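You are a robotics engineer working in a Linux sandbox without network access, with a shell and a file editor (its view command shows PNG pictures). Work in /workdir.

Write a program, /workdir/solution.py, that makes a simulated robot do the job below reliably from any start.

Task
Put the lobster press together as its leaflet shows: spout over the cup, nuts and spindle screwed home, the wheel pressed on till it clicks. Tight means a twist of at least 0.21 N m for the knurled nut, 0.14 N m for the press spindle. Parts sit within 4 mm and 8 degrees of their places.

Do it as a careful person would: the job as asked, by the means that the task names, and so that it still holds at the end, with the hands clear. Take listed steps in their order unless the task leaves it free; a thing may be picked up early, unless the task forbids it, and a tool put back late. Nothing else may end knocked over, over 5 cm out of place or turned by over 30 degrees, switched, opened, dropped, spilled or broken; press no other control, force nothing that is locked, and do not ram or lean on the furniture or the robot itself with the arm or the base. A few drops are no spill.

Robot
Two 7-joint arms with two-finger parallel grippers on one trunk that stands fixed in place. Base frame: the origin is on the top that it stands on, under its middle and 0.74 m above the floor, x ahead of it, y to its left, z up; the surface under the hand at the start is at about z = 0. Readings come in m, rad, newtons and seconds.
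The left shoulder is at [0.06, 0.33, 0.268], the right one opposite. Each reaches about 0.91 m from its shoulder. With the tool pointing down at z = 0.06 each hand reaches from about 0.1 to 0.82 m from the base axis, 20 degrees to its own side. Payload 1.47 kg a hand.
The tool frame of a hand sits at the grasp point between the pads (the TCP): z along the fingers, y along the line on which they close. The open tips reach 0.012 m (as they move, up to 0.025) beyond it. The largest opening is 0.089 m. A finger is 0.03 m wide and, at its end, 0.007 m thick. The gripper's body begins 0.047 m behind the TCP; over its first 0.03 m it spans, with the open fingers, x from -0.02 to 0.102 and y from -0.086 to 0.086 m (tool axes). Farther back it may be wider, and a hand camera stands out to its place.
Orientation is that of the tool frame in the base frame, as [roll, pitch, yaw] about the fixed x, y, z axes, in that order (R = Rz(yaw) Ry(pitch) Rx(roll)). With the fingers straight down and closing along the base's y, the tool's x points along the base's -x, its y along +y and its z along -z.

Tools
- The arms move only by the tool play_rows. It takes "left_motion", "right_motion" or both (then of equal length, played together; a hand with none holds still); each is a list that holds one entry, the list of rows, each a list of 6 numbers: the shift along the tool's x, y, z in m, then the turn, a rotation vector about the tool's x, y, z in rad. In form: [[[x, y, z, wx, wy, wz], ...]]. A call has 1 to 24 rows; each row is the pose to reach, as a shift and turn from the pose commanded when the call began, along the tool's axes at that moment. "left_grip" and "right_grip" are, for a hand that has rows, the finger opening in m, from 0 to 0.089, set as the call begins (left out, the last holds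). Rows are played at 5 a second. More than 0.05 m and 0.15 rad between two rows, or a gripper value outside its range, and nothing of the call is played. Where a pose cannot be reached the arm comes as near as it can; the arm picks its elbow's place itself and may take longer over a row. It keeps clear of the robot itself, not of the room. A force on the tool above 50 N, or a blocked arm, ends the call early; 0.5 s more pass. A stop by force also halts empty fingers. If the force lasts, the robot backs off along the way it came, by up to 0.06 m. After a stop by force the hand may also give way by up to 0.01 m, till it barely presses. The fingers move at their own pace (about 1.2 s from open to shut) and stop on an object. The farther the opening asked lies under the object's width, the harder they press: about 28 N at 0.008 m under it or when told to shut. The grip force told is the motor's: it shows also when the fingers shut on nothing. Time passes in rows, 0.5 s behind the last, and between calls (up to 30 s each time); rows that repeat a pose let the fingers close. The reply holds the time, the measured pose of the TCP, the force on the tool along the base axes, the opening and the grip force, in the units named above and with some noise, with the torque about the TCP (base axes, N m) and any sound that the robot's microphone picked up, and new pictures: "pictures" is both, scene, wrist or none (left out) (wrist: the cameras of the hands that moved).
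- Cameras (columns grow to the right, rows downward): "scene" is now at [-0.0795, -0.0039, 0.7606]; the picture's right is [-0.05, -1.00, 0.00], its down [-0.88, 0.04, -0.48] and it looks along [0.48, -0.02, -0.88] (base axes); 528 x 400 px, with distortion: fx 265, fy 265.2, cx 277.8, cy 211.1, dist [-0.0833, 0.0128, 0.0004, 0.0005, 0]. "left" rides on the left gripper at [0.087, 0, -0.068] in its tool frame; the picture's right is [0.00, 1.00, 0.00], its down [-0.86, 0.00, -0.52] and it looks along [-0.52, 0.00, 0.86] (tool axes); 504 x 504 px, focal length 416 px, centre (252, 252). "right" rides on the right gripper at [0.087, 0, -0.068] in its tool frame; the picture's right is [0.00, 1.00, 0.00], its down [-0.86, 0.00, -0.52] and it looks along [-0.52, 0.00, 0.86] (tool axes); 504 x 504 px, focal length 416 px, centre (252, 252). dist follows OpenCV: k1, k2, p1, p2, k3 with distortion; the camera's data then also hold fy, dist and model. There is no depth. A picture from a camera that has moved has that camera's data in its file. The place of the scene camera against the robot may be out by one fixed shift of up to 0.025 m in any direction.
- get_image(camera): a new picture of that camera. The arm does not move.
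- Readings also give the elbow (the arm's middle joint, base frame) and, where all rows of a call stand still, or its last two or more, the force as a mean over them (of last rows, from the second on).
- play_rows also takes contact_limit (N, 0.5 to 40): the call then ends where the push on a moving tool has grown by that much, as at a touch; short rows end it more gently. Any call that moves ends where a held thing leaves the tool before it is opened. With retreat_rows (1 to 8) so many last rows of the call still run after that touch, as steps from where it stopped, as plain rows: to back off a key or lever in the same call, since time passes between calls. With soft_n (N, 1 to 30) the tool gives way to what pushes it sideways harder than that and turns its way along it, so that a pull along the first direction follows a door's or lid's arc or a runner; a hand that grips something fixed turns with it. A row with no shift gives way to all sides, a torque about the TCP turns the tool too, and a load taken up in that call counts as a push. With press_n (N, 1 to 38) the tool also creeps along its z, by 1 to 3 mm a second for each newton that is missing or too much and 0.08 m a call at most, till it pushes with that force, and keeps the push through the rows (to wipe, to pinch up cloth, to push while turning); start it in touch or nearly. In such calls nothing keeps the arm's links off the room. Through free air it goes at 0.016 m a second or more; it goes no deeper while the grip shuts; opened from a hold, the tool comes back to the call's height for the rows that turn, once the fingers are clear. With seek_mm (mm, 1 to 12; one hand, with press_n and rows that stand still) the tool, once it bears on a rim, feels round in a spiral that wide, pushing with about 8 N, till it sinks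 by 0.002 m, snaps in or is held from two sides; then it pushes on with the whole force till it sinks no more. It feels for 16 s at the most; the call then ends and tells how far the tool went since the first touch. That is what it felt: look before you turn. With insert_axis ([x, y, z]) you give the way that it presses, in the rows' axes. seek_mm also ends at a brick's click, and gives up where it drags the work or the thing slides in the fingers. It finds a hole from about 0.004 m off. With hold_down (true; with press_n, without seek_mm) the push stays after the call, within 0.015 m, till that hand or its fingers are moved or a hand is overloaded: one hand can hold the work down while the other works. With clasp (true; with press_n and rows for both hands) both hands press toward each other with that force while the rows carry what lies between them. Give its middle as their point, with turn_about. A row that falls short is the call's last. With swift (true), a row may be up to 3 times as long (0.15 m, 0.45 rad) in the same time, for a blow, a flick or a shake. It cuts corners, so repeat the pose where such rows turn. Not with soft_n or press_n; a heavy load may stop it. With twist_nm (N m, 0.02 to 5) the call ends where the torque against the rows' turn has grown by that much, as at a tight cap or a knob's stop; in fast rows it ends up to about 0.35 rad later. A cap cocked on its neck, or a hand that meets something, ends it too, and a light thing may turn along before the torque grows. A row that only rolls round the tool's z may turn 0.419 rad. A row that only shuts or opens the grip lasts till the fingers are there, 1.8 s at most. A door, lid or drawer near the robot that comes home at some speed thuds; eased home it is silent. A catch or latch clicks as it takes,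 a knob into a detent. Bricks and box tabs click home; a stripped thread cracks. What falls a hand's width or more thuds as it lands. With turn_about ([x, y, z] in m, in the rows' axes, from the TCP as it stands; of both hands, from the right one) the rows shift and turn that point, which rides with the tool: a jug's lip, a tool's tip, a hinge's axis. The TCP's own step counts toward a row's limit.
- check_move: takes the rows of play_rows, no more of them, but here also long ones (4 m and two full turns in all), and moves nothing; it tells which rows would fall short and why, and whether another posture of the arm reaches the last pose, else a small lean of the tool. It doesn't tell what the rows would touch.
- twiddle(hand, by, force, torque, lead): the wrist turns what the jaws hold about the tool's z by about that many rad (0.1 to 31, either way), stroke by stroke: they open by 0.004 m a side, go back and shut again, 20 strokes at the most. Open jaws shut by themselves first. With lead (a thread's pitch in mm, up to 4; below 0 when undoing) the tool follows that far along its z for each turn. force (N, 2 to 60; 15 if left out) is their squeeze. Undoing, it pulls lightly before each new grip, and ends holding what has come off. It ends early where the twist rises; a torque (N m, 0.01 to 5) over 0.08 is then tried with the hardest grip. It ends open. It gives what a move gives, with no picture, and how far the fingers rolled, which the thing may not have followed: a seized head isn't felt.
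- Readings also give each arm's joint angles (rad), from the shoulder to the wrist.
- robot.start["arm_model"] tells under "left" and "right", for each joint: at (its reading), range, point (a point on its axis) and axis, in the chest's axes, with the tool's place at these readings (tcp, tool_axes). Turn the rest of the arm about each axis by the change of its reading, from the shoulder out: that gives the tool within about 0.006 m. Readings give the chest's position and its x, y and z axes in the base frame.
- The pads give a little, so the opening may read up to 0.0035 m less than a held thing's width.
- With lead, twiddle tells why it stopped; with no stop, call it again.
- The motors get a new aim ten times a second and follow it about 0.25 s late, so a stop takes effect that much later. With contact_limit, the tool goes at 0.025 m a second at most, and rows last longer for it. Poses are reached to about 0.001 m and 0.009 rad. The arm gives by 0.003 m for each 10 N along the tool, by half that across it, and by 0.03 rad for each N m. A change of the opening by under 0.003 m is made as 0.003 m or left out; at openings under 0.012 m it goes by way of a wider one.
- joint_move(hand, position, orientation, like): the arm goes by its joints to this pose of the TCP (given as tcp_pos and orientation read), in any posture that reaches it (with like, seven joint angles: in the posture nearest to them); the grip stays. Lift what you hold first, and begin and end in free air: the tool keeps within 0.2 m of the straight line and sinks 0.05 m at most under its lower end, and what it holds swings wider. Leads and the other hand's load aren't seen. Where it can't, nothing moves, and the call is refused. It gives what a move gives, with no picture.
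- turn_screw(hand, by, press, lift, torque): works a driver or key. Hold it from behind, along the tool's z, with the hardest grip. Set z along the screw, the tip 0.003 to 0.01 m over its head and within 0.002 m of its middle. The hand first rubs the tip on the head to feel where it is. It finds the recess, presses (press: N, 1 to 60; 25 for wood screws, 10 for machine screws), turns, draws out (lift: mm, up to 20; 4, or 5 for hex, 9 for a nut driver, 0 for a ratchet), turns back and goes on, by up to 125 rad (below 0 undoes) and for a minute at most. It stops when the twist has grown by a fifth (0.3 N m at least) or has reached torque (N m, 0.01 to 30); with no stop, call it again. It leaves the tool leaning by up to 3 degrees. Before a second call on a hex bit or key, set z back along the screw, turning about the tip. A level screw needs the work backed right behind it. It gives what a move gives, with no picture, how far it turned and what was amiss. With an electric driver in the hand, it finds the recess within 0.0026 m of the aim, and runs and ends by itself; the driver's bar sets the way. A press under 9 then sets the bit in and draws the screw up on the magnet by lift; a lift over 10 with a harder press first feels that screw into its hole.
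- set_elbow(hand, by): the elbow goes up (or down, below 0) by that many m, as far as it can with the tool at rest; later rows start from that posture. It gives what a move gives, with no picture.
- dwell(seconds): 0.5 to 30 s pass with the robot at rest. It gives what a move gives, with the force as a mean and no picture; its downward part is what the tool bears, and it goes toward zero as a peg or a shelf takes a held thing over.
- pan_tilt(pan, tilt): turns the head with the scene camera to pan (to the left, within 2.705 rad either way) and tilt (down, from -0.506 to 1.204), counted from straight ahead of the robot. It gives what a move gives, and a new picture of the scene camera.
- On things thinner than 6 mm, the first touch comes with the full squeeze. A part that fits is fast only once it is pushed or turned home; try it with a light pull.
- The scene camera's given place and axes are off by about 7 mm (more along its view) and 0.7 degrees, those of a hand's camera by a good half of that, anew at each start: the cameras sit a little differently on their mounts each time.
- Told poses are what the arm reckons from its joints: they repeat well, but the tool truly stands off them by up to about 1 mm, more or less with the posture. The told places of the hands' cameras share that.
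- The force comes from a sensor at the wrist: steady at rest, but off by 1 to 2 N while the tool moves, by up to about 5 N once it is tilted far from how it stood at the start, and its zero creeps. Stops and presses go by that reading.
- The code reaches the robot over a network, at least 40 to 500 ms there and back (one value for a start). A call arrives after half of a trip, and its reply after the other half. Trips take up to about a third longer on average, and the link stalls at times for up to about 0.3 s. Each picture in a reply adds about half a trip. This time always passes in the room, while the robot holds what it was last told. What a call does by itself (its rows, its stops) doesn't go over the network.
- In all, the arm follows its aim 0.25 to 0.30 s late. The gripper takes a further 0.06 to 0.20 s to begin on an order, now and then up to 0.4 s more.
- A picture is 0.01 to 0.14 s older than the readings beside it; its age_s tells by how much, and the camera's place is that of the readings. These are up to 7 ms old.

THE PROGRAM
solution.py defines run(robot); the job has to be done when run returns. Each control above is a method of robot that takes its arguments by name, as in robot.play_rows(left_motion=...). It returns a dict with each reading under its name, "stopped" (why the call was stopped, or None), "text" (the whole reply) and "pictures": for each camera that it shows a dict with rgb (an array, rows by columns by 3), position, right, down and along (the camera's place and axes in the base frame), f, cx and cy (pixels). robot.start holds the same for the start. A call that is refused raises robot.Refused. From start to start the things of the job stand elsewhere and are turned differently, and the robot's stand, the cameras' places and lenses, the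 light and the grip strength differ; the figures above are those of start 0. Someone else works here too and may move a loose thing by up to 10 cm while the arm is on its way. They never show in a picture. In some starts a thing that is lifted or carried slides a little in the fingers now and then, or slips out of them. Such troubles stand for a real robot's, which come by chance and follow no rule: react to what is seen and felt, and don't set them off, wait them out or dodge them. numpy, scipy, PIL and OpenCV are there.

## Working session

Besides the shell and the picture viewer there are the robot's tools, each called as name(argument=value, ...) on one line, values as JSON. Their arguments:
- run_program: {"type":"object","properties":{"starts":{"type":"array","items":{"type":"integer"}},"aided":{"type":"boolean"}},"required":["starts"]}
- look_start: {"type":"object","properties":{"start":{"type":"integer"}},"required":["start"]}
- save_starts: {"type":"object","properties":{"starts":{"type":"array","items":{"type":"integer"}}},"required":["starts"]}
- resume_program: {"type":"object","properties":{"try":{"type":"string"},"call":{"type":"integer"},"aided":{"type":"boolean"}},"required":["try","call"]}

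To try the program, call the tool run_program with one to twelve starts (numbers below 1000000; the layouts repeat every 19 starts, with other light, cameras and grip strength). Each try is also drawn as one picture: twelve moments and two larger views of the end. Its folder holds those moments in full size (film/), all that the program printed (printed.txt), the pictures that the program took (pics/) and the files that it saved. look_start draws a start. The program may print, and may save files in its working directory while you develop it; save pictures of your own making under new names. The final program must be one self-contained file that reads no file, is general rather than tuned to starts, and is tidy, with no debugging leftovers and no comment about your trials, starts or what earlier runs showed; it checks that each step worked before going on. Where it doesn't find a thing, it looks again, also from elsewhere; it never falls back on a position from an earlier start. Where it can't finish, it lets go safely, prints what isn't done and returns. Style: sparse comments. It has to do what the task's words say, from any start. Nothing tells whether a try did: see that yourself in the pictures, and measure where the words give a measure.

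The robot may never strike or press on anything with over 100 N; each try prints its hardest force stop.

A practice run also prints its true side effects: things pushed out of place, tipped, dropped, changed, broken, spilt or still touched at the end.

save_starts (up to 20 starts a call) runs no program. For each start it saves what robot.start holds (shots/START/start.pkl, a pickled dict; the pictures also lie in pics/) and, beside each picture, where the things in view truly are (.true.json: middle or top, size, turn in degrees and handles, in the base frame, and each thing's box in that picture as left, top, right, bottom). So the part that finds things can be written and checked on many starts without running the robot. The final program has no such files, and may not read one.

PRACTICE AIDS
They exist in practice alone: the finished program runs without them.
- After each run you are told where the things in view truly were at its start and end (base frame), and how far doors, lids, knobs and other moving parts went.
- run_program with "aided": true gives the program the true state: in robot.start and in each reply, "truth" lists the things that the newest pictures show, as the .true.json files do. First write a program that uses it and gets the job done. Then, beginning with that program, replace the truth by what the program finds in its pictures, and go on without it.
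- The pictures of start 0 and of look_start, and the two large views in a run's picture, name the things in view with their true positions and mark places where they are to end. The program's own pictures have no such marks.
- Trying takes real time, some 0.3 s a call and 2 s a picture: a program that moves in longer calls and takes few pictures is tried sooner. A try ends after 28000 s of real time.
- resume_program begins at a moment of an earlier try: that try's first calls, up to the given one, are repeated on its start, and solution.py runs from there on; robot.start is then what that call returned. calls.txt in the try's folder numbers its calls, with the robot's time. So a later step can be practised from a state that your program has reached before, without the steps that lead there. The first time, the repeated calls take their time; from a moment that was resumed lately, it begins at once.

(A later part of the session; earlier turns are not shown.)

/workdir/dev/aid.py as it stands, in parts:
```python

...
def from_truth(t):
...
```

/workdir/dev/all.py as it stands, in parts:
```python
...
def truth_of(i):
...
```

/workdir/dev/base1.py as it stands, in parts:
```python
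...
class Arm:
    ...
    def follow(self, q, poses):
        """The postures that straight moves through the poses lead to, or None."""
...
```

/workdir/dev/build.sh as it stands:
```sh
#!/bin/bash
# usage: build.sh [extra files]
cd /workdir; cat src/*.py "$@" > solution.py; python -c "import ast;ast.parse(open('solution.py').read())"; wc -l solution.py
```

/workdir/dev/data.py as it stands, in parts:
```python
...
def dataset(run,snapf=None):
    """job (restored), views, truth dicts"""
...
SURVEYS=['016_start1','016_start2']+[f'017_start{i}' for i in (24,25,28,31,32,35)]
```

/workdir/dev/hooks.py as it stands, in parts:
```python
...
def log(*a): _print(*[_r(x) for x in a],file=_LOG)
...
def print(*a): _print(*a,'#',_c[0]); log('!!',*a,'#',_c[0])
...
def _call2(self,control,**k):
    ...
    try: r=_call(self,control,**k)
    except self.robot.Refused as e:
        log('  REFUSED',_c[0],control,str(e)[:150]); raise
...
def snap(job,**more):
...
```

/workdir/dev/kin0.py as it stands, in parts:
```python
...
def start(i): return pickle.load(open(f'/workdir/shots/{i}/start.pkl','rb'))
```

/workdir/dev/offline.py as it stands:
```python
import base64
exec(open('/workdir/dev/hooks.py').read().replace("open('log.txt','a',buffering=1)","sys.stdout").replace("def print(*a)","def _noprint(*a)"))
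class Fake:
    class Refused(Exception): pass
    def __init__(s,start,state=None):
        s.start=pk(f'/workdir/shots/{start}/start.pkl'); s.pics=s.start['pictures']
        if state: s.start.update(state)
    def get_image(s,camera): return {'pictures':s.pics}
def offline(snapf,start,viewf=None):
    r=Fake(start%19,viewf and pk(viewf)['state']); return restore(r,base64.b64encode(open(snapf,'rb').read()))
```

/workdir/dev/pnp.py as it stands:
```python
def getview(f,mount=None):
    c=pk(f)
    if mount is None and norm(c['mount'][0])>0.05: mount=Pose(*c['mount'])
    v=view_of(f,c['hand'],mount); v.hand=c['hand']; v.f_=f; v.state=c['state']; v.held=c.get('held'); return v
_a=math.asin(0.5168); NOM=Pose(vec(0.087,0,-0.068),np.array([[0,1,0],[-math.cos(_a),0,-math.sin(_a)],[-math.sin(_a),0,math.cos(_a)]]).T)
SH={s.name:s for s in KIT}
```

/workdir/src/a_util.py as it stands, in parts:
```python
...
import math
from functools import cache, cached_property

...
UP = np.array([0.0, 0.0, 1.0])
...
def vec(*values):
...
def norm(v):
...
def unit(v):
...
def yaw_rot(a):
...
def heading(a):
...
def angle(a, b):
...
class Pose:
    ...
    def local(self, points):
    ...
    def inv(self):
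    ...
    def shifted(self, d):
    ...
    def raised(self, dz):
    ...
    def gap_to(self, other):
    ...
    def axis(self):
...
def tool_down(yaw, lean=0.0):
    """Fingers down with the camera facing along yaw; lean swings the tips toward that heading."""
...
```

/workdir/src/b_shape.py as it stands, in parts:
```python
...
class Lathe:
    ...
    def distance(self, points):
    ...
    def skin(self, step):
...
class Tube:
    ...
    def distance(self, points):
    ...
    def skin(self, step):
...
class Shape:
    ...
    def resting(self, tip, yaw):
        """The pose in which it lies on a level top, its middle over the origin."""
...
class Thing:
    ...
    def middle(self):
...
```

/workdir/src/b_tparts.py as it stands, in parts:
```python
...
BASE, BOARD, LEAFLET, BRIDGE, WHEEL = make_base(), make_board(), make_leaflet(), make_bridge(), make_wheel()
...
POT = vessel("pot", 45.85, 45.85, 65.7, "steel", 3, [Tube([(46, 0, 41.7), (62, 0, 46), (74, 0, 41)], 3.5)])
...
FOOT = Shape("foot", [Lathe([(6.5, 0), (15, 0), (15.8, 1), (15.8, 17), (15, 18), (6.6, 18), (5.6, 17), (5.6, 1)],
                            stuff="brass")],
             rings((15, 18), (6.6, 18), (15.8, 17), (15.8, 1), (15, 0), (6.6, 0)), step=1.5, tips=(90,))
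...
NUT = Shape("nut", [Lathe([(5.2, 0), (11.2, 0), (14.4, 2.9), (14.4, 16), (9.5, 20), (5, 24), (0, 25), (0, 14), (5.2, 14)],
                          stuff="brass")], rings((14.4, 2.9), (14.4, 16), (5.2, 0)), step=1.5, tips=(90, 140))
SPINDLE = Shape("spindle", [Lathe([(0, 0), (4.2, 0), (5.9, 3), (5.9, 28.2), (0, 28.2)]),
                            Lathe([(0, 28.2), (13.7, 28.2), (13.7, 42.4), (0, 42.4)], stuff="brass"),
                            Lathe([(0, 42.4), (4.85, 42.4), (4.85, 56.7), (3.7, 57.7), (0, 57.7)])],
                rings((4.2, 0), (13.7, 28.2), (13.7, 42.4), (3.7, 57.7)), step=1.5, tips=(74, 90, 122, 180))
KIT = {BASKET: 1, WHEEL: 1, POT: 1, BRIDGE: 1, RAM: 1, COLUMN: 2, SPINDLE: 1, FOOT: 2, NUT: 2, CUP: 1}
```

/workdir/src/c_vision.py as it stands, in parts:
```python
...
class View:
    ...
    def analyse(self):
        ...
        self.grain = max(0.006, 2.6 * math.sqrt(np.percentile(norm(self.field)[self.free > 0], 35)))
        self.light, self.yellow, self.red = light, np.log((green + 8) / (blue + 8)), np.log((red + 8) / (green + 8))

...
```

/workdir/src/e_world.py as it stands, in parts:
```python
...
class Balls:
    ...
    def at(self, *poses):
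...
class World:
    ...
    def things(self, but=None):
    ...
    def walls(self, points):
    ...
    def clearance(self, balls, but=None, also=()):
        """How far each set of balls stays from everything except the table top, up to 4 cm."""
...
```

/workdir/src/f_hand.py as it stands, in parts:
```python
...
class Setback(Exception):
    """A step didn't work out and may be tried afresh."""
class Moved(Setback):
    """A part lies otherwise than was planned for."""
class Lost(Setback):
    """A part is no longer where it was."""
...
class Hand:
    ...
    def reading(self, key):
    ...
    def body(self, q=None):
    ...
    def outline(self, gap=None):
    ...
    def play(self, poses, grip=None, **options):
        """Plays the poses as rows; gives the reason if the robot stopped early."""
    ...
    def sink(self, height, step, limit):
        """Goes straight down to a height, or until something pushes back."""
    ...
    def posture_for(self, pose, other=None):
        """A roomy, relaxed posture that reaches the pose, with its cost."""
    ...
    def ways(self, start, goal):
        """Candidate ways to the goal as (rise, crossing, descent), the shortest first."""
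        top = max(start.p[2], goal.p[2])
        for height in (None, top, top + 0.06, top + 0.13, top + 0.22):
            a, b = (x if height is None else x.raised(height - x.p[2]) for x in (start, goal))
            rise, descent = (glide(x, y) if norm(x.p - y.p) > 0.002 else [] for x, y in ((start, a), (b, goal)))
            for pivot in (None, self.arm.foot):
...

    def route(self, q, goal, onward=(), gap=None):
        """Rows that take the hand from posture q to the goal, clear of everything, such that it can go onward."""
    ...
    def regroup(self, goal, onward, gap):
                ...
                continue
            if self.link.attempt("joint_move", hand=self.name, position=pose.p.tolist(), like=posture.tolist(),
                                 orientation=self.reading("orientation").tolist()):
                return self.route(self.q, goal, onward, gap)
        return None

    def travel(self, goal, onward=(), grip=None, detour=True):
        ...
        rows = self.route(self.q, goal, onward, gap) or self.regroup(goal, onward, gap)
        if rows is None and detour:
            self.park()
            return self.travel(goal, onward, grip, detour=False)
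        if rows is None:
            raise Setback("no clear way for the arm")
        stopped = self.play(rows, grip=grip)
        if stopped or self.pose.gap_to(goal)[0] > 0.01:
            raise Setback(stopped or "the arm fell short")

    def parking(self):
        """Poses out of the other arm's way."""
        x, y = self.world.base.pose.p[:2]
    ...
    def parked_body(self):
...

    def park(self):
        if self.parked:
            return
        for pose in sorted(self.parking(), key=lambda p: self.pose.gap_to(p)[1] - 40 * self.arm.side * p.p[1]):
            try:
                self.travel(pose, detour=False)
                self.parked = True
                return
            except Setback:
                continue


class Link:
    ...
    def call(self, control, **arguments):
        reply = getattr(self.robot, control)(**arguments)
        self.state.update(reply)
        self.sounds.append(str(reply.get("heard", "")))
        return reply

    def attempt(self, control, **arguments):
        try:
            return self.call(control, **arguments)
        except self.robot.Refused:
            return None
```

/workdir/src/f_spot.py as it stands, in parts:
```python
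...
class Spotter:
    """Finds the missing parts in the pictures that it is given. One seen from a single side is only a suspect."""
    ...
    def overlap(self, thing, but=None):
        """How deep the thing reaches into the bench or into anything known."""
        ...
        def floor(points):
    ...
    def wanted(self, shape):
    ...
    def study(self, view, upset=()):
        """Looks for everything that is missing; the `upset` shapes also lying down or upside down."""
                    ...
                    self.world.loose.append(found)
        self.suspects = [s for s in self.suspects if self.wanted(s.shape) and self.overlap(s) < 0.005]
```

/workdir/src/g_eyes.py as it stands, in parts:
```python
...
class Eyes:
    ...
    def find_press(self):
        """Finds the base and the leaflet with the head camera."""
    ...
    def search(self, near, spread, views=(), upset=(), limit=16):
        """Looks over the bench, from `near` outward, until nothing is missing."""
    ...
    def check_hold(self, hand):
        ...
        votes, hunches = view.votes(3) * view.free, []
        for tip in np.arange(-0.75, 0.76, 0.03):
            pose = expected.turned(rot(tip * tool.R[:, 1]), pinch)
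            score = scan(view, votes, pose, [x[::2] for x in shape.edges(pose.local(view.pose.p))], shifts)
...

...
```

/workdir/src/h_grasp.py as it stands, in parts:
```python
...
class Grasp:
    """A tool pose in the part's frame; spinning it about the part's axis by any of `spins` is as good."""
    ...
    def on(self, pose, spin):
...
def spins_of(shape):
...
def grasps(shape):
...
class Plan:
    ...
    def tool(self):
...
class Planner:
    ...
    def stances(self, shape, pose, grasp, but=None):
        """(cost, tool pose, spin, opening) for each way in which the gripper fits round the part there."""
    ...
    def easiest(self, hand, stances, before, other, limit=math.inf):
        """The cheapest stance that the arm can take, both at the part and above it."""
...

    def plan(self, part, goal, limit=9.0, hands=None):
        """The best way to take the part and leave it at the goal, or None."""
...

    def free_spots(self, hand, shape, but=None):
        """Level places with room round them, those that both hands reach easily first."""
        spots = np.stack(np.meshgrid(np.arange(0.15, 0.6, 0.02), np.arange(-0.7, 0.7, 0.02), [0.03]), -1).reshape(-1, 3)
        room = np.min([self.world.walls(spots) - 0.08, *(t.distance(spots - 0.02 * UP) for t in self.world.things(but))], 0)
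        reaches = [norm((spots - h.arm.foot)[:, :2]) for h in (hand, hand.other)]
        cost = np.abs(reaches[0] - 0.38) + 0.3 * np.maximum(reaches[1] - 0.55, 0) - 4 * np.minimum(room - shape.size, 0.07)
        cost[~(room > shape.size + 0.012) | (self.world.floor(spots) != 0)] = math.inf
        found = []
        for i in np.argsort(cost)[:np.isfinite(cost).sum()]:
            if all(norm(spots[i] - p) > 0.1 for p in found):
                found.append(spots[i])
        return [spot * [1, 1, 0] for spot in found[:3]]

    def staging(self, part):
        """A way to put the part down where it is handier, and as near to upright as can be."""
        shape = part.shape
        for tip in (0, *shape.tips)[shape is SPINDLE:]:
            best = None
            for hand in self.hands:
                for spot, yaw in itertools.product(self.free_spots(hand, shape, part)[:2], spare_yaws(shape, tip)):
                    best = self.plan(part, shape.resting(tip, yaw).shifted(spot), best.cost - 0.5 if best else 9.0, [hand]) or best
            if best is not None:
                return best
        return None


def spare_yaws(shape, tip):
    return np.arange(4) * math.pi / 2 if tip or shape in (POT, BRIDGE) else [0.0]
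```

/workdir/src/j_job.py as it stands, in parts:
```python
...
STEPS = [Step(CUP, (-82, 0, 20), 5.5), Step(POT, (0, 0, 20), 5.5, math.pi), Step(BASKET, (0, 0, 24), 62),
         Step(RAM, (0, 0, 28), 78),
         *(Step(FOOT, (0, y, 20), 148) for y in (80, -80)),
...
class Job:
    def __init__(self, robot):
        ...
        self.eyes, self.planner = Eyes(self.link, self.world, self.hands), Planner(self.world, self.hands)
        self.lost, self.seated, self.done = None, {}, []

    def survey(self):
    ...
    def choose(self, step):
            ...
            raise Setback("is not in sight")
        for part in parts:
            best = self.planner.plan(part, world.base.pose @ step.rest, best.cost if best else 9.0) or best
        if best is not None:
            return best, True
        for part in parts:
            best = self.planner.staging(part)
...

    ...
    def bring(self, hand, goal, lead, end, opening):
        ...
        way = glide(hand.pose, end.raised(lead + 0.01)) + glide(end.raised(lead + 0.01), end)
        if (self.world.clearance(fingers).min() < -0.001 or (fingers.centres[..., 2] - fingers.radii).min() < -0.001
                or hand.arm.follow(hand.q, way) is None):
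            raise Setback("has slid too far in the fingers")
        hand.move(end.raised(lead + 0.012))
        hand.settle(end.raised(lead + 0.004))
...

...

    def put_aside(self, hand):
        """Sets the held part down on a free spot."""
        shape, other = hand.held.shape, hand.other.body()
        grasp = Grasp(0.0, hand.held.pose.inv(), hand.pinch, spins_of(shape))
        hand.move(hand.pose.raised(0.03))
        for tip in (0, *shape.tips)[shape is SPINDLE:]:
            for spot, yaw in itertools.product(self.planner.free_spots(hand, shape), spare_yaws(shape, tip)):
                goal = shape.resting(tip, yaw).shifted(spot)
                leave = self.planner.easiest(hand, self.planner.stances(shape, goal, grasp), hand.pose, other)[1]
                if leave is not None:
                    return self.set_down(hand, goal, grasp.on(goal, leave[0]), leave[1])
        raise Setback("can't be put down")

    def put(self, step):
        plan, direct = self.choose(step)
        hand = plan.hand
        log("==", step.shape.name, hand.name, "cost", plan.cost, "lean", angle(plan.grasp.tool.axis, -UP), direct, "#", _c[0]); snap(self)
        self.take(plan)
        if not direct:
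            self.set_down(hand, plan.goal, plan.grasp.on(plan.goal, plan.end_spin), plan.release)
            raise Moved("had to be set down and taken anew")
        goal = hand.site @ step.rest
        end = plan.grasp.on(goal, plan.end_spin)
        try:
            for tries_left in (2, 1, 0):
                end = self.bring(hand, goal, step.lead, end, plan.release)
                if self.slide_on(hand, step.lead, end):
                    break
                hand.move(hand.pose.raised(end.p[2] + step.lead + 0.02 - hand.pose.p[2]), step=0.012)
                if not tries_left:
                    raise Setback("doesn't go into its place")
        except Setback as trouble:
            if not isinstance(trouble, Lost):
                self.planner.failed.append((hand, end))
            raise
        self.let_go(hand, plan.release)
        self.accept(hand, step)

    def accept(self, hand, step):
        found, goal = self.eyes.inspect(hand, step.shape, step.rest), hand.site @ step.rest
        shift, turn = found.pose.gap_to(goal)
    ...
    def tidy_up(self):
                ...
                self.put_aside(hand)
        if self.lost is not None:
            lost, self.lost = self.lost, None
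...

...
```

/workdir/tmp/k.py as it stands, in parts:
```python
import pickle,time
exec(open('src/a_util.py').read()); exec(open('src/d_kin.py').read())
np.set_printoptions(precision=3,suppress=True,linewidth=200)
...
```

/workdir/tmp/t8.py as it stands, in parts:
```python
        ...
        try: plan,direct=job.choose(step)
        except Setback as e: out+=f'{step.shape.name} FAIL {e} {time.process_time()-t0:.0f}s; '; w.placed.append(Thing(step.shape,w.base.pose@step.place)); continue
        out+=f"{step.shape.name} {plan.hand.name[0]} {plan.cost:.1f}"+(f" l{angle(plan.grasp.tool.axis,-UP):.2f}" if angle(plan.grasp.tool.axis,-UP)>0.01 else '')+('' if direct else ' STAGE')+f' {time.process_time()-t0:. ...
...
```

```bash
cd /workdir; cat > tmp/t10.py <<'E'
exec(open('dev/data.py').read())
for run in SURVEYS:
    job,more=offline(sorted(glob.glob(f'runs/{run}/s*.pkl'))[0],int(run.split('start')[1])); w=job.world
    S={s.name:s for s in [*KIT,BOARD]}; w.board,*w.loose=[Thing(S[n],Pose(p,R)) for n,p,R in pk(f'tmp/w_{run}.pkl')]
    for step in STEPS[:4]:
        w.loose=[t for t in w.loose if t.shape is not step.shape]; w.placed.append(Thing(step.shape,w.base.pose@step.place))
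    print('==',run,'base',w.base.pose.p.round(2),'feet',[t.middle.round(2) for t in w.loose if t.shape is FOOT])
    P=job.planner
    for what,pose,but in [('rod%d'%i,w.base.pose@STEPS[i].rest,None) for i in (4,5)]+[('foot',t.pose,t) for t in w.loose if t.shape is FOOT]:
        for h in job.hands:
            o=h.other.parked_body(); out={}
            for g in grasps(FOOT):
                lean=round(float(np.sign(-g.tool.axis[0])*angle(g.tool.axis,-UP)),2)
                if abs(lean) in (0,0.35) and but is None: continue
                c,s=P.easiest(h,P.stances(FOOT,pose,g,but),h.pose,o)
                if s: out[lean]=min(out.get(lean,9),round(float(c),1))
            print('  ',what,h.name,out)
E
time python tmp/t10.py
```

```text
== 016_start1 base [0.39 0.1  0.  ] feet [array([ 0.21, -0.09,  0.01]), array([0.23, 0.07, 0.01])]
   rod4 left {-0.8: 0.4, -0.6: 0.6}
   rod4 right {-0.8: 1.2, -0.6: 0.5}
   rod5 left {-0.8: 0.9, -0.6: 0.7}
   rod5 right {-0.8: 0.9, -0.6: 0.5}
   foot left {0.0: 0.0, -0.35: 0.0, 0.35: 0.0, -0.6: 0.1, 0.6: 0.0, 0.8: 0.2, 1.0: 0.3}
   foot right {0.0: 0.9, -0.35: 0.1, 0.35: 0.0, -0.6: 0.1, 0.6: 0.2, 0.8: 0.3, 1.0: 0.6}
   foot left {0.0: 0.4, -0.35: 0.1, 0.35: 0.0, -0.6: 0.1, 0.6: 0.2, 0.8: 0.4, 1.0: 0.7, -0.8: 0.6}
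   foot right {0.0: 0.0, -0.35: 0.0, 0.35: 0.0, -0.6: 0.1, 0.6: 0.1, 0.8: 0.2, 1.0: 0.6, -0.8: 0.9}
== 016_start2 base [ 0.39 -0.2   0.  ] feet [array([ 0.19, -0.17,  0.01]), array([ 0.47, -0.32,  0.01])]
   rod4 left {-0.8: 0.3, -0.6: 0.5}
   rod4 right {-0.8: 0.3, -0.6: 0.5}
   rod5 left {}
   rod5 right {-0.8: 0.8, -0.6: 0.5}
   foot left {-0.35: 0.0, 0.35: 0.0, -0.6: 0.0, 0.6: 0.0, 0.8: 0.1, 1.0: 0.2, -0.8: 0.6}
   foot right {0.0: 1.4, -0.35: 0.4, 0.35: 0.6, -0.6: 0.2, 0.6: 0.5, 0.8: 0.4, 1.0: 0.5, -0.8: 0.6}
   foot left {-0.35: 0.6, 0.35: 0.4, -0.6: 1.5, 0.6: 1.5}
   foot right {0.0: 0.4, -0.35: 0.6, 0.35: 0.4, -0.6: 0.8, 0.6: 0.8}
== 017_start24 base [ 0.39 -0.2  -0.  ] feet [array([ 0.45, -0.34,  0.01]), array([ 0.26, -0.66,  0.01])]
   rod4 left {-0.8: 0.3, -0.6: 0.5}
   rod4 right {-0.8: 0.3, -0.6: 0.5}
   rod5 left {}
   rod5 right {-0.8: 0.5, -0.6: 0.6}
   foot left {-0.35: 0.9, 0.35: 0.4, 0.6: 1.3}
   foot right {0.0: 0.3, -0.35: 0.4, 0.35: 0.5, 0.6: 1.5}
   foot left {}
   foot right {0.0: 0.0, -0.35: 0.0, 0.35: 0.0, -0.6: 0.0, 0.6: 0.2, 0.8: 0.2, 1.0: 0.2}
== 017_start25 base [0.39 0.   0.  ] feet [array([ 0.45, -0.12,  0.01]), array([0.15, 0.08, 0.01])]
   rod4 left {-0.8: 0.3, -0.6: 0.5}
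   rod4 right {-0.8: 0.3, -0.6: 0.5}
   rod5 left {-0.8: 0.5, -0.6: 0.5}
   rod5 right {-0.8: 0.5, -0.6: 0.5}
   foot left {0.0: 0.9}
   foot right {0.0: 0.9}
   foot left {0.0: 0.8, -0.35: 0.1, 0.35: 0.1, -0.6: 0.2, 0.6: 0.4, 0.8: 0.4, 1.0: 0.6, -0.8: 0.6}
   foot right {0.0: 0.0, -0.35: 0.1, 0.35: 0.0, -0.6: 0.2, 0.6: 0.0, 0.8: 0.2, 1.0: 0.5, -0.8: 0.6}
== 017_start28 base [ 0.29  0.05 -0.  ] feet [array([ 0.36, -0.02,  0.01]), array([ 0.09, -0.01,  0.01])]
   rod4 left {-0.8: 0.6, -0.6: 0.7}
   rod4 right {-0.8: 0.9, -0.6: 0.5}
   rod5 left {-0.8: 1.4, -0.6: 0.9}
   rod5 right {-0.8: 1.6, -0.6: 0.6}
   foot left {0.35: 1.1}
   foot right {0.35: 0.5}
   foot left {-0.6: 1.4, 0.6: 0.9}
   foot right {0.6: 0.4, 0.8: 0.9, -0.6: 0.6, 1.0: 1.4}
== 017_start31 base [0.29 0.   0.  ] feet [array([ 0.27, -0.31,  0.02]), array([ 0.25, -0.45,  0.01])]
   rod4 left {-0.8: 0.5, -0.6: 0.5}
   rod4 right {-0.8: 0.3, -0.6: 0.5}
   rod5 left {}
   rod5 right {-0.6: 1.8, -0.8: 2.0}
   foot left {-0.35: 0.4, 0.35: 0.3, 0.8: 0.9, 1.0: 1.2}
   foot right {-0.35: 0.8, 0.35: 0.8, -0.6: 0.5, 0.6: 0.7, -0.8: 0.4, 0.8: 0.8, 1.0: 0.7}
   foot left {0.6: 0.6, 0.8: 0.5, 1.0: 1.7}
   foot right {0.0: 1.3, -0.35: 0.4, 0.35: 0.4, -0.6: 0.2, 0.6: 0.5, 0.8: 0.3, 1.0: 0.4, -0.8: 0.2}
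== 017_start32 base [0.39 0.1  0.  ] feet [array([0.16, 0.01, 0.01]), array([ 0.64, -0.19,  0.01])]
   rod4 left {-0.8: 0.4, -0.6: 0.6}
   rod4 right {-0.8: 1.2, -0.6: 0.5}
   rod5 left {-0.6: 1.2}
   rod5 right {-0.8: 0.9, -0.6: 0.5}
   foot left {-0.35: 0.2, 0.35: 0.2, -0.6: 0.4, 0.6: 0.0, 0.8: 0.3, 1.0: 1.0, -0.8: 1.0}
   foot right {0.0: 0.0, -0.35: 0.1, 0.35: 0.0, -0.6: 0.1, 0.6: 0.1, 0.8: 0.2, 1.0: 0.3, -0.8: 0.7}
   foot left {-0.6: 0.7, 0.6: 0.8}
   foot right {0.0: 0.3, -0.35: 0.1, 0.35: 0.1, -0.6: 0.0, 0.6: 0.2, 0.8: 0.2, 1.0: 0.2}
== 017_start35 base [ 0.34 -0.05 -0.  ] feet [array([ 0.42, -0.03,  0.01]), array([ 0.44, -0.38,  0.02])]
   rod4 left {-0.8: 0.3, -0.6: 0.5}
   rod4 right {-0.8: 0.3, -0.6: 0.5}
   rod5 left {-0.8: 1.0, -0.6: 0.9}
   rod5 right {-0.8: 0.7, -0.6: 0.8}
   foot left {0.35: 0.6}
   foot right {0.35: 0.5}
   foot left {}
   foot right {0.0: 0.4, -0.35: 0.3, 0.35: 0.3, -0.6: 0.3, 0.6: 0.4, -0.8: 0.4, 0.8: 0.5, 1.0: 1.5}
real	1m26.855s
user	1m26.961s
sys	0m0.072s
```

```bash
cd /workdir; python - <<'E'
def sub(f,a,b,n=1):
    s=open(f).read(); assert s.count(a)>=1,(f,a); s=s.replace(a,b) if n==0 else s.replace(a,b,n); open(f,'w').write(s)
f='src/f_hand.py'
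sub(f,'''        top = max(start.p[2], goal.p[2])
        for height in (None, top, top + 0.06, top + 0.13, top + 0.22):
            a, b = (x if height is None else x.raised(height - x.p[2]) for x in (start, goal))
''','''        heights = [(max(start.p[2], goal.p[2]) + lift,) * 2 for lift in (0, 0.06, 0.13, 0.22)]
        heights += [(start.p[2] + a, goal.p[2] + b) for a, b in ((0, 0), (0.07, 0), (0, 0.07), (0.14, 0), (0, 0.14))]
        for first, last in sorted(heights, key=sum):
            a, b = start.raised(first - start.p[2]), goal.raised(last - goal.p[2])
''')
sub(f,'''        if rows is None and detour:
            self.park()
            return self.travel(goal, onward, grip, detour=False)
''','''        if rows is None and detour:
            self.go_to_any(self.hubs(goal)) or self.park()
            return self.travel(goal, onward, grip, detour=False)
''')
sub(f,'''    def park(self):
        if self.parked:
            return
        for pose in sorted(self.parking(), key=lambda p: self.pose.gap_to(p)[1] - 40 * self.arm.side * p.p[1]):
            try:
                self.travel(pose, detour=False)
                self.parked = True
                return
            except Setback:
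                continue
''','''    def hubs(self, near):
        """Roomy poses, in the direction of the given one, at which the elbow and the wrist are free."""
        out = unit((near.p - self.arm.foot) * [1, 1, 0])
        for aside, reach, turn in itertools.product((0, 0.5, -0.5), (0.45, 0.37), (0, 1.5, -1.5, 3)):
            pose = Pose(self.arm.foot + reach * yaw_rot(aside) @ out + 0.34 * UP, tool_down(near.yaw + math.pi + turn))
            q, strain = self.posture_for(pose)
            if strain < 1 and self.world.clearance(self.outline().at(pose))[0] > 0.035:
                yield pose

    def go_to_any(self, poses):
        for pose in poses:
            rows = self.route(self.q, pose)
            if rows is not None:
                self.run_through(rows)
                return True
        return False

    def park(self):
        if not self.parked:
            spots = sorted(self.parking(), key=lambda p: self.pose.gap_to(p)[1] - 40 * self.arm.side * p.p[1])
            if not (self.go_to_any(spots) or self.go_to_any(self.hubs(self.pose)) and self.go_to_any(spots)):
                self.travel(spots[0], detour=False)
            self.parked = True
''')
sub(f,'''            raise Setback("no clear way for the arm")
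        stopped = self.play(rows, grip=grip)
        if stopped or self.pose.gap_to(goal)[0] > 0.01:
''','''            raise Setback("no clear way for the arm")
        self.run_through(rows, grip)

    def run_through(self, rows, grip=None):
        stopped = self.play(rows, grip=grip)
        if stopped or self.pose.gap_to(rows[-1])[0] > 0.01:
''')
sub(f,'''            if self.link.attempt("joint_move", hand=self.name, position=pose.p.tolist(), like=posture.tolist(),
                                 orientation=self.reading("orientation").tolist()):
                return self.route(self.q, goal, onward, gap)
''','''            with suppress(Setback):
                self.link.call("joint_move", hand=self.name, position=pose.p.tolist(), like=posture.tolist(),
                               orientation=self.reading("orientation").tolist())
                return self.route(self.q, goal, onward, gap)
''')
sub(f,'''        reply = getattr(self.robot, control)(**arguments)
''','''        try:
            reply = getattr(self.robot, control)(**arguments)
        except self.robot.Refused as refusal:
            raise Setback(f"{control} was refused ({refusal})") from refusal
''')
sub(f,'''
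    def attempt(self, control, **arguments):
        try:
            return self.call(control, **arguments)
        except self.robot.Refused:
            return None
''','')
sub('src/a_util.py','from functools','from contextlib import suppress\nfrom functools')
sub('dev/hooks.py','except self.robot.Refused as e:','except Setback as e:')

f='src/h_grasp.py'
s=open(f).read()
i=s.index('    def plan(self, part'); j=s.index('    def free_spots')
s=s[:i]+'''    def options(self, shape, pose, but=None):
        """The grasps, each with a hand, by which a part can be held in this pose."""
        bodies = {hand: hand.other.parked_body() for hand in self.hands}
        for grasp in grasps(shape):
            stances = self.stances(shape, pose, grasp, but)[::2 if len(grasp.spins) > 6 else 1]
            yield from ((grasp, hand) for hand in bodies if self.easiest(hand, stances, hand.pose, bodies[hand], 3)[1])

    def plan(self, part, goal, limit=9.0, among=None, but=None):
        """The best way to take the part and leave it at the goal, or None."""
        best, but = None, but or part
        bodies = {hand: hand.other.parked_body() for hand in self.hands}
        for grasp in grasps(part.shape):
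            hands = [hand for hand in self.hands if grasp.cost < limit and (among is None or (grasp, hand) in among)]
            leaves = hands and self.stances(part.shape, goal, grasp, but)
            takes = leaves and self.stances(part.shape, part.pose, grasp, but)
            for hand in hands if takes else ():
                reach = norm((part.pose.p - hand.arm.foot)[:2])
                cost = grasp.cost + 0.15 * hand.parked + 2.5 * max(0.0, reach - 0.45)
                taking, take = self.easiest(hand, takes, hand.pose, bodies[hand], limit - cost - min(t[0] for t in leaves))
                if take is not None:
                    leaving, leave = self.easiest(hand, leaves, grasp.on(part.pose, take[0]), bodies[hand], limit - cost - taking)
                    if leave is not None:
                        limit = cost + taking + leaving
                        best = Plan(limit, hand, part, goal, grasp, take, leave)
        return best

'''+s[j:]
i=s.index('    def free_spots')
s=s[:i]+'''    def free_spots(self, hand, shape, but=None):
        """Level places with room round them, those that both hands reach easily first."""
        spots = np.stack(np.meshgrid(np.arange(0.15, 0.6, 0.02), np.arange(-0.7, 0.7, 0.02), [0.03]), -1).reshape(-1, 3)
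        others = [t for t in self.world.things(but) if t.shape is not BOARD]
        room = np.min([self.world.walls(spots) - 0.08, self.world.base.distance(spots) - 0.02,
                       *(t.distance(spots - 0.02 * UP) for t in others)], 0)
        reaches = [norm((spots - h.arm.foot)[:, :2]) for h in (hand, hand.other)]
        cost = np.abs(reaches[0] - 0.38) + 0.3 * np.maximum(reaches[1] - 0.55, 0) - 4 * np.minimum(room - shape.size, 0.07)
        floors = np.array([self.world.floor(spots + (shape.size + 0.012) * heading(a)) for a in np.arange(8) * math.pi / 4])
        spots[:, 2] = floors[0]
        if self.world.board is not None:
            pegs = np.min([s.distance(self.world.board.pose.local(spots + 0.01 * UP)) for s in BOARD.solids[1:]], 0)
            cost += 4 * np.maximum(0.03 + shape.size - pegs, 0)
            room = np.minimum(room, pegs)
        cost[~(room > shape.size + 0.012) | (np.ptp(floors, axis=0) != 0)] = math.inf
        found = []
        for i in np.argsort(cost)[:np.isfinite(cost).sum()]:
            if all(norm(spots[i] - p) > 0.09 for p in found):
                found.append(spots[i])
        return found[:4]

    def rests(self, hand, shape, but=None):
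        """Poses on free spots in which a part stays, the most upright first."""
        spots = self.free_spots(hand, shape, but)
        for tip in (0, *shape.tips)[shape is SPINDLE:]:
            yaws = np.arange(4) * math.pi / 2 if tip or shape in (POT, BRIDGE) else [0.0]
            yield [shape.resting(tip, yaw).shifted(spot) for spot in spots for yaw in yaws]

    def staging(self, part, goal=None):
        """A way to put the part down elsewhere, from where it can go on to the goal or is at least more upright."""
        shape = part.shape
        here = list(self.options(shape, part.pose, part))
        there = goal and here and list(self.options(shape, goal, part))
        hands = list(dict.fromkeys(hand for _, hand in here))
        for rests in zip(*(self.rests(hand, shape, part) for hand in hands)):
            plans = filter(None, (self.plan(part, rest, among=here) for rest in itertools.chain(*zip(*rests))))
            for plan in sorted(itertools.islice(plans, 5), key=lambda p: p.cost):
                staged = Thing(shape, plan.goal)
                if goal is None or staged.tilt < part.tilt - 0.4 or self.plan(staged, goal, among=there, but=part):
                    return plan
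        return None

    def unblocking(self, part):
        """A way to take off a loose neighbour that keeps the fingers from the part."""
        near = [t for t in self.world.loose if t is not part and t.distance(part.dots).min() < 0.09]
        plans = (self.staging(t) for t in sorted(near, key=lambda t: t.distance(part.dots).min()))
        return next(filter(None, plans), None)
'''
open(f,'w').write(s)

f='src/j_job.py'
sub(f,'''        for part in parts:
            best = self.planner.staging(part)
            if best is not None:
                return best, False
''','''        for part in parts:
            best = self.planner.staging(part, world.base.pose @ step.rest) or self.planner.unblocking(part)
            if best is not None:
                return best, False
''')
s=open(f).read()
i=s.index('    def put_aside'); j=s.index('    def put(self')
s=s[:i]+'''    def put_aside(self, hand):
        """Sets the held part down on a free spot: as it rests well, or failing that as it hangs."""
        shape, planner = hand.held.shape, self.planner
        grasp = Grasp(0.0, hand.held.pose.inv(), hand.pinch, spins_of(shape))
        hand.other.park()
        for goal in itertools.chain(*planner.rests(hand, shape)):
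            leave = planner.easiest(hand, planner.stances(shape, goal, grasp), hand.pose, hand.other.body())[1]
            if leave is not None:
                return self.set_down(hand, goal, grasp.on(goal, leave[0]), leave[1])
        self.lay_down(hand)

    def lay_down(self, hand):
        shape, opening = hand.held.shape, hand.pinch + 0.014
        for spot, yaw in itertools.product(self.planner.free_spots(hand, shape), (0, 1.5, -1.5, 3)):
            end = Pose(spot, tool_down(hand.pose.yaw + math.pi + yaw))
            balls = hand.outline().at(end)
            end = end.raised(spot[2] - (balls.centres[..., 2] - balls.radii).min())
            if hand.route(hand.q, end.raised(0.06), [end]):
                hand.travel(end.raised(0.06), [end])
                hand.sink(end.p[2] - 0.01, 0.003, 4)
                self.let_go(hand, opening)
                self.lost.append(Lost(shape, spot, "was laid down"))
                return
        raise Setback("can't be put down")

    def shift(self, plan):
        self.take(plan)
        self.set_down(plan.hand, plan.goal, plan.grasp.on(plan.goal, plan.end_spin), plan.release)

    def boxed_in(self):
        """A part that the hands won't get at once the parts before it are on the press."""
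        later = copy.copy(self.world)
        hands = [copy.copy(hand) for hand in self.hands]
        for hand in hands:
            hand.world = later
        for i, step in enumerate(STEPS):
            later.placed = [Thing(s.shape, later.base.pose @ s.place) for s in STEPS[:i]]
            later.loose = [t for t in self.world.loose if any(t.shape is s.shape for s in STEPS[i:])]
            for part in later.loose if i else ():
                if part.shape is step.shape and not any(Planner(later, hands).options(part.shape, part.pose, part)):
                    return part
        return None

    def make_room(self):
        for _ in range(4):
            with self.recovering("part behind the press"):
                self.tidy_up()
                part = self.boxed_in()
                plan = part and (self.planner.staging(part) or self.planner.unblocking(part))
                if plan is None:
                    return
                log("== early", plan.part.shape.name, plan.hand.name, plan.cost, plan.goal.p, "#", _c[0]); snap(self)
                self.shift(plan)

'''+s[j:]
s=s.replace('''        self.take(plan)
        if not direct:
            self.set_down(hand, plan.goal, plan.grasp.on(plan.goal, plan.end_spin), plan.release)
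            raise Moved("had to be set down and taken anew")
''','''        if not direct:
            self.shift(plan)
            raise Moved(f"the {plan.part.shape.name} had to be set down elsewhere first")
        self.take(plan)
''')
s=s.replace("self.lost, self.seated, self.done = None, {}, []","self.lost, self.seated, self.done = [], {}, []")
i=s.index('        if self.lost is not None:')
s=s[:i]+'''        while self.lost:
            lost = self.lost.pop()
            self.eyes.search(lost.near, 0.12, upset=[lost.shape], limit=12)

    @contextmanager
    def recovering(self, name):
        try:
            yield
        except Setback as trouble:
            print(f"The {name}: {trouble}.")
            if isinstance(trouble, Lost):
                self.lost.append(trouble)

    def carry_out(self, step):
        self.planner.failed.clear()
        for _ in range(12):
            with self.recovering(step.shape.name):
                self.tidy_up()
                quiet = len(self.link.sounds)
                if step not in self.seated:
                    self.put(step)
                    self.seated[step].quiet = quiet
                if step.torque:
                    self.screw_home(step)
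                elif step.shape is WHEEL:
                    self.press_home(step)
                self.done.append(step)
                return
        raise Setback(f"the {step.shape.name} could not be put in place")

    def withdraw(self):
        for hand in self.hands:
            with suppress(Setback):
                if hand.held is not None:
                    self.put_aside(hand)
            with suppress(Setback):
                if self.world.base is not None:
                    hand.park()


def run(robot):
    job = Job(robot)
    try:
        job.survey()
        job.make_room()
        for step in STEPS:
            job.carry_out(step)
    except Setback as trouble:
        print(f"Giving up: {trouble}.")
    job.withdraw()
    left = [step.shape.name for step in STEPS if step not in job.done]
    print("Not done: " + ", ".join(left) + "." if left else "The press is put together.")
'''
s=s.replace('''        if (self.world.clearance(fingers).min() < -0.001 or (fingers.centres[..., 2] - fingers.radii).min() < -0.001
                or hand.arm.follow(hand.q, way) is None):
            raise Setback("has slid too far in the fingers")
''','''        if self.world.clearance(fingers).min() < -0.001 or (fingers.centres[..., 2] - fingers.radii).min() < -0.001:
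            raise Setback("has slid too far in the fingers")
        if hand.arm.follow(hand.q, way) is None:
            hand.travel(end.raised(lead + 0.025), [end])
''')
open(f,'w').write(s)
sub('src/a_util.py','from contextlib import suppress','from contextlib import contextmanager, suppress')
f='src/g_eyes.py'
sub(f,'''        for tip in np.arange(-0.75, 0.76, 0.03):
''','''        for tip in np.arange(-10, 11) * (0.0 if shape is NUT else 0.03):
''')
E
cat >> dev/hooks.py <<'E'
_TN={'juice pot':'pot','strainer basket':'basket','press ram':'ram','sauce cup':'cup','column foot':'foot','fluted column':'column','press bridge':'bridge','knurled nut':'nut','press spindle':'spindle','hand wheel':'wheel'}
_check=Eyes.check_hold
def _check2(self,hand):
    before=hand.pose@hand.held.pose; _check(self,hand); T=[t for t in self.link.state.get('truth') or [] if _TN.get(t['name'])==hand.held.shape.name]
    if T:
        sh=hand.held.shape; now=hand.pose@hand.held.pose; mid=(sh.skin.min(0)+sh.skin.max(0))/2; t=min(T,key=lambda t:norm(vec(*t['centre'])-now(mid)))
        log('   TRUE-before',(vec(*t['centre'])-before(mid))@hand.pose.R*1000,'TRUE-est',(vec(*t['centre'])-now(mid))@hand.pose.R*1000,'tilt true',t.get('tilt'),'est',round(math.degrees(angle(now.axis,UP)),1))
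Eyes.check_hold=_check2
E
cat > tmp/t11.py <<'E'
# offline planning over all layouts from the truth
exec(open('dev/data.py').read())
for n in map(int,sys.argv[1:]):
    r=Fake(n); job=Job(r); w=job.world; job.link.call=lambda *a,**k: 1/0
    job.eyes.find_press(); T=truth_of(n)
    for t in T:
        if t['name']=='lobster press leaflet': pass
        elif t['name']=='parts board': w.board=from_truth(t)
        else:
            th=from_truth(t)
            if t['tilt']>50: th.pose=th.shape.resting(74,0.3).shifted(vec(*t['centre'][:2],0))
            w.loose.append(th)
    out=f'{n} base {w.base.pose.p[:2].round(2)} '; t0=time.process_time()
    for k in range(4):
        part=job.boxed_in(); plan=part and (job.planner.staging(part) or job.planner.unblocking(part))
        if part: out+=f'[boxed {part.shape.name} -> {plan and (plan.part.shape.name,plan.goal.p.round(2))}] '
        if not plan: break
        plan.part.pose=plan.goal
    out+=f'{time.process_time()-t0:.0f}s; '
    for step in STEPS:
        t0=time.process_time()
        for k in range(4 if any(t.shape is step.shape for t in w.loose) else 0):
            try: plan,direct=job.choose(step)
            except Setback as e: out+=f'{step.shape.name} FAIL {e} '; break
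            out+=f"{plan.part.shape.name[:4]} {plan.hand.name[0]}{plan.cost:.1f}"+(f" l{angle(plan.grasp.tool.axis,-UP):.1f}" if angle(plan.grasp.tool.axis,-UP)>0.01 else '')+(' ' if direct else f' STAGE{plan.goal.p.round(2)} ')
            if direct: w.loose.remove(plan.part); break
            plan.part.pose=plan.goal
        dt=time.process_time()-t0; out+=(f'{dt:.0f}s; ' if dt>4 else '; '); w.placed.append(Thing(step.shape,w.base.pose@step.place))
    print(out,flush=True)
E
(python tmp/t11.py 0 2 4 6 8 10 12 14 16 18 > tmp/o1.txt 2>&1 &  python tmp/t11.py 1 3 5 7 9 11 13 15 17 > tmp/o2.txt 2>&1; wait); cat tmp/o1.txt tmp/o2.txt
```

```text
0 base [0.37 0.06] 2s; cup r0.4 ; pot l0.3 ; bask l0.5 ; ram l1.2 ; foot r3.5 l0.8 ; foot r3.3 l0.6 ; colu r0.2 ; colu r0.2 ; brid l1.4 ; nut l0.4 ; nut r0.3 ; spin r0.2 ; whee r2.0 l0.6 ; 
/workdir/src/b_shape.py:48: RuntimeWarning: invalid value encountered in cast
  near = self.table[(rc / self.CELL + 0.5).astype(int), ((zc - self.low[1]) / self.CELL + 0.5).astype(int)]
Traceback (most recent call last):
  File "/workdir/tmp/t11.py", line 23, in <module>
    try: plan,direct=job.choose(step)
                     ~~~~~~~~~~^^^^^^
  File "/workdir/src/j_job.py", line 63, in choose
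    best = self.planner.staging(part, world.base.pose @ step.rest) or self.planner.unblocking(part)
           ~~~~~~~~~~~~~~~~~~~~^^^^^^^^^^^^^^^^^^^^^^^^^^^^^^^^^^^
  File "/workdir/src/h_grasp.py", line 171, in staging
    for rests in zip(*(self.rests(hand, shape, part) for hand in hands)):
                 ~~~^^^^^^^^^^^^^^^^^^^^^^^^^^^^^^^^^^^^^^^^^^^^^^^^^^^^
  File "/workdir/src/h_grasp.py", line 160, in rests
    spots = self.free_spots(hand, shape, but)
  File "/workdir/src/h_grasp.py", line 148, in free_spots
    pegs = np.min([s.distance(self.world.board.pose.local(spots + 0.01 * UP)) for s in BOARD.solids[1:]], 0)
                   ~~~~~~~~~~^^^^^^^^^^^^^^^^^^^^^^^^^^^^^^^^^^^^^^^^^^^^^^^^
  File "/workdir/src/b_shape.py", line 48, in distance
    near = self.table[(rc / self.CELL + 0.5).astype(int), ((zc - self.low[1]) / self.CELL + 0.5).astype(int)]
           ~~~~~~~~~~^^^^^^^^^^^^^^^^^^^^^^^^^^^^^^^^^^^^^^^^^^^^^^^^^^^^^^^^^^^^^^^^^^^^^^^^^^^^^^^^^^^^^^^^
IndexError: index -9223372036854775808 is out of bounds for axis 0 with size 67
1 base [0.39 0.1 ] 2s; cup r0.7 ; pot l0.7 ; bask l0.5 ; ram r0.5 ; foot r3.2 l0.6 ; foot l3.2 l0.6 ; colu r0.2 ; colu r0.2 ; brid l2.1 l0.6 ; nut l0.9 ; nut l1.8 ; spin r2.4 l1.0 ; whee r0.7 ; 
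3 base [0.38 0.07] 2s; cup r1.0 ; pot l0.5 ; bask l0.7 ; ram r0.8 ; foot l3.2 l0.6 ; foot l3.7 l0.6 ; colu r0.2 ; colu r0.2 ; brid l0.9 ; nut r0.2 ; nut l0.9 ; spin l1.6 ; whee r2.2 l0.3 ; 
5 base [ 0.4  -0.18] 2s; cup l0.5 ; pot l0.3 ; bask l0.5 ; ram l0.3 ; foot r3.2 l0.6 ; foot r4.9 l0.6 ; colu r0.2 ; colu r0.3 ; brid r1.5 ; nut r0.9 ; nut l2.0 l0.3 ; spin l1.5 ; whee r1.9 l0.3 ; 
7 base [ 0.41 -0.05] 1s; cup r0.6 ; pot l0.2 ; bask l0.7 ; ram l0.6 ; foot l3.2 l0.6 ; foot l3.4 l0.6 ; colu r0.2 ; colu r0.2 ; brid r1.3 ; nut l0.1 ; nut l0.1 ; spin r0.1 ; whee r0.4 ; 
/workdir/src/b_shape.py:48: RuntimeWarning: invalid value encountered in cast
  near = self.table[(rc / self.CELL + 0.5).astype(int), ((zc - self.low[1]) / self.CELL + 0.5).astype(int)]
Traceback (most recent call last):
  File "/workdir/tmp/t11.py", line 15, in <module>
    part=job.boxed_in(); plan=part and (job.planner.staging(part) or job.planner.unblocking(part))
                                                                     ~~~~~~~~~~~~~~~~~~~~~~^^^^^^
  File "/workdir/src/h_grasp.py", line 183, in unblocking
    return next(filter(None, plans), None)
  File "/workdir/src/h_grasp.py", line 182, in <genexpr>
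    plans = (self.staging(t) for t in sorted(near, key=lambda t: t.distance(part.dots).min()))
             ~~~~~~~~~~~~^^^
  File "/workdir/src/h_grasp.py", line 171, in staging
    for rests in zip(*(self.rests(hand, shape, part) for hand in hands)):
                 ~~~^^^^^^^^^^^^^^^^^^^^^^^^^^^^^^^^^^^^^^^^^^^^^^^^^^^^
  File "/workdir/src/h_grasp.py", line 160, in rests
    spots = self.free_spots(hand, shape, but)
  File "/workdir/src/h_grasp.py", line 148, in free_spots
    pegs = np.min([s.distance(self.world.board.pose.local(spots + 0.01 * UP)) for s in BOARD.solids[1:]], 0)
                   ~~~~~~~~~~^^^^^^^^^^^^^^^^^^^^^^^^^^^^^^^^^^^^^^^^^^^^^^^^
  File "/workdir/src/b_shape.py", line 48, in distance
    near = self.table[(rc / self.CELL + 0.5).astype(int), ((zc - self.low[1]) / self.CELL + 0.5).astype(int)]
           ~~~~~~~~~~^^^^^^^^^^^^^^^^^^^^^^^^^^^^^^^^^^^^^^^^^^^^^^^^^^^^^^^^^^^^^^^^^^^^^^^^^^^^^^^^^^^^^^^^
IndexError: index -9223372036854775808 is out of bounds for axis 0 with size 67
```

```bash
cd /workdir; sed -i 's/        spots\[:, 2\] = floors\[0\]/        spots[:, 2] = np.nan_to_num(floors[0])/' src/h_grasp.py; (python tmp/t11.py 2 4 6 8 10 12 14 16 18 > tmp/o1.txt 2>&1 &  python tmp/t11.py 9 11 13 15 17 > tmp/o2.txt 2>&1; wait); cat tmp/o1.txt tmp/o2.txt
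```

```text
2 base [ 0.36 -0.19] 2s; cup r2.1 l0.6 ; pot l0.5 ; bask r0.8 ; ram l0.2 ; foot l3.5 l0.6 ; foot r1.4 STAGE[0.25 0.04 0.  ] foot r3.3 l0.6 7s; colu r0.3 ; colu r0.3 ; ; nut r0.1 ; nut r2.4 ; ; whee r3.0 l0.6 ; 
4 base [ 0.41 -0.06] [boxed nut -> ('spindle', array([0.14, 0.08, 0.01]))] 13s; cup r2.3 l0.6 ; pot l0.5 ; bask l0.5 ; ram l0.3 ; foot l3.5 l0.6 ; foot l3.9 l0.6 ; colu r0.2 ; colu r0.2 ; brid l1.0 ; nut r0.9 ; nut r4.2 l1.0 ; spin r2.2 l1.0 ; whee r0.3 ; 
6 base [ 0.38 -0.01] 2s; cup l0.4 ; pot l0.3 ; bask l0.7 ; ram r0.5 ; foot l3.5 l0.6 ; foot r2.4 STAGE[0.43 0.24 0.  ] foot l3.2 l0.6 8s; colu r0.2 ; colu r0.2 ; brid l1.6 ; nut l1.2 ; ; spin r0.1 ; whee r0.2 ; 
8 base [0.36 0.08] [boxed foot -> ('column', array([ 0.53, -0.32,  0.  ]))] [boxed foot -> None] 8s; cup r2.2 l0.6 ; pot l0.6 ; bask l0.7 ; ram l2.0 l0.6 ; foot l3.4 l0.6 ; foot FAIL can't be grasped where it seems to be ; colu r0.2 ; colu r0.2 ; brid l2.4 l0.6 ; nut r0.5 ; nut l0.7 ; spin r0.1 ; whee r0.3 ; 
10 base [0.39 0.13] 1s; cup r2.0 l0.3 ; pot l0.2 ; bask l0.5 ; ram l1.7 ; foot r3.4 l0.6 ; foot l0.3 STAGE[0.43 0.34 0.  ] foot l3.3 l0.6 7s; colu r0.2 ; colu r0.7 ; brid l1.4 ; nut l0.5 ; nut l0.7 ; spin l0.4 ; whee r1.2 ; 
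12 base [0.27 0.01] 2s; cup r2.1 l0.6 ; pot r0.6 ; bask l0.5 ; ram r2.1 l0.3 ; foot r3.3 l0.8 ; foot r3.6 l0.6 ; colu r0.3 ; colu l0.6 ; brid l3.1 l0.6 ; nut l1.1 ; nut l2.1 l0.6 ; spin l0.3 ; whee r2.3 l0.3 ; 
14 base [0.32 0.12] 2s; cup r2.2 l0.3 ; pot l0.2 ; bask l0.4 ; ram l1.0 ; foot l3.4 l0.6 ; foot r2.8 l0.3 STAGE[ 0.51 -0.14  0.  ] foot r3.6 l0.6 8s; colu r0.2 ; colu l0.5 ; brid l0.6 ; nut l0.3 ; nut l2.4 l0.6 ; spin l0.4 ; whee r0.7 ; 
16 base [ 0.34 -0.05] 4s; cup r1.3 ; pot l0.2 ; bask l1.4 ; ram r0.3 ; foot r3.4 l0.8 ; foot r4.4 l0.3 STAGE[0.39 0.18 0.  ] foot l3.4 l0.6 7s; colu r0.2 ; colu r0.3 ; brid r2.5 l0.6 ; nut l0.4 ; nut r2.7 l0.8 ; spin r0.1 ; whee l1.9 l0.3 ; 
18 base [ 0.39 -0.08] 2s; cup l0.6 ; pot l0.3 ; bask r0.7 ; ram r1.1 ; foot r3.2 l0.6 ; foot r3.6 l0.6 ; colu r0.2 ; colu r0.5 ; brid r2.2 l0.6 ; nut l0.5 ; nut r0.6 ; spin r2.3 l0.3 ; whee r0.4 ; 
9 base [0.27 0.06] [boxed nut -> ('ram', array([0.47, 0.44, 0.  ]))] [boxed nut -> None] 14s; cup r1.6 ; pot l0.2 ; bask r1.3 ; ram l0.3 ; foot l0.5 STAGE[0.43 0.44 0.  ] foot l3.4 l0.6 7s; ; colu r0.2 ; colu r0.3 ; brid l1.7 ; nut l0.8 ; nut FAIL can't be grasped where it seems to be ; spin l2.2 l0.6 ; whee r0.2 ; 
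11 base [0.4  0.11] 3s; cup l1.8 ; pot r1.0 ; bask l0.6 ; ram l1.9 l0.6 ; foot l3.4 l0.6 ; foot r3.6 l0.6 ; colu r0.2 ; colu r0.2 ; brid l1.6 ; nut l1.6 ; nut l1.9 l0.3 ; spin l1.5 l0.3 ; whee r0.2 ; 
13 base [0.38 0.08] [boxed nut -> ('column', array([ 0.55, -0.32,  0.  ]))] [boxed nut -> None] 9s; cup l0.9 ; pot l0.4 ; ; ram r0.2 ; foot l3.4 l0.6 ; foot r3.6 l0.6 ; colu r0.3 ; colu r0.2 ; brid r1.0 ; nut l0.1 ; nut FAIL can't be grasped where it seems to be 4s; spin l1.3 ; whee r0.2 ; 
15 base [0.38 0.12] [boxed bridge -> ('foot', array([0.15, 0.1 , 0.  ]))] [boxed bridge -> ('foot', array([0.37, 0.56, 0.  ]))] [boxed bridge -> ('nut', array([ 0.19, -0.04,  0.  ]))] [boxed bridge -> ('nut', array([ 0.19, -0.04,  0.  ]))] 24s; cup r0.6 ; pot l0.2 ; bask l0.4 ; ram r2.2 l0.6 ; foot l3.4 l0.6 ; foot l3.3 l0.6 ; colu r0.2 ; colu r0.2 ; nut l0.0 STAGE[0.37 0.54 0.  ] bridge FAIL can't be grasped where it seems to be 4s; nut l0.2 ; nut l0.4 ; spin l0.5 ; whee r0.3 ; 
17 base [ 0.32 -0.01] 2s; cup l0.8 ; pot l0.2 ; bask l0.4 ; ram l1.3 ; foot r3.3 l0.6 ; foot r3.5 l0.8 ; colu r0.3 ; colu r0.3 ; brid l4.1 l0.3 ; nut r1.4 ; nut l1.7 l0.3 ; spin l0.4 ; whee r0.2 ; 
```

```bash
cd /workdir; python - <<'E'
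def sub(f,a,b,n=1):
    s=open(f).read(); assert s.count(a)>=1,(f,a); s=s.replace(a,b,n); open(f,'w').write(s)
sub('src/f_spot.py','''        self.suspects = [s for s in self.suspects if self.wanted(s.shape) and self.overlap(s) < 0.005]
''','''        self.suspects = [s for s in self.suspects if self.wanted(s.shape) and self.overlap(s) < 0.005]
        view.vote_maps.clear()
''')
sub('src/c_vision.py','self.light, self.yellow, self.red = light, np.log','self.yellow, self.red = np.log')
E
grep -n "\.light" src/*.py; cat > tmp/t12.py <<'E'
import resource
exec(open('dev/data.py').read()); m=lambda:resource.getrusage(0).ru_maxrss//1024
print(m()); job,views,truth=dataset('017_start24'); print(m(),len(views)); sp=Spotter(job.world); sp.views=views
for v in views: sp.study(v)
print(m())
E
python tmp/t12.py; free -m; dev/build.sh dev/hooks.py
```

```text
81
186 15
215
               total        used        free      shared  buff/cache   available
Mem:            3984         340        3533          13         331        3643
Swap:              0           0           0
2152 solution.py
```

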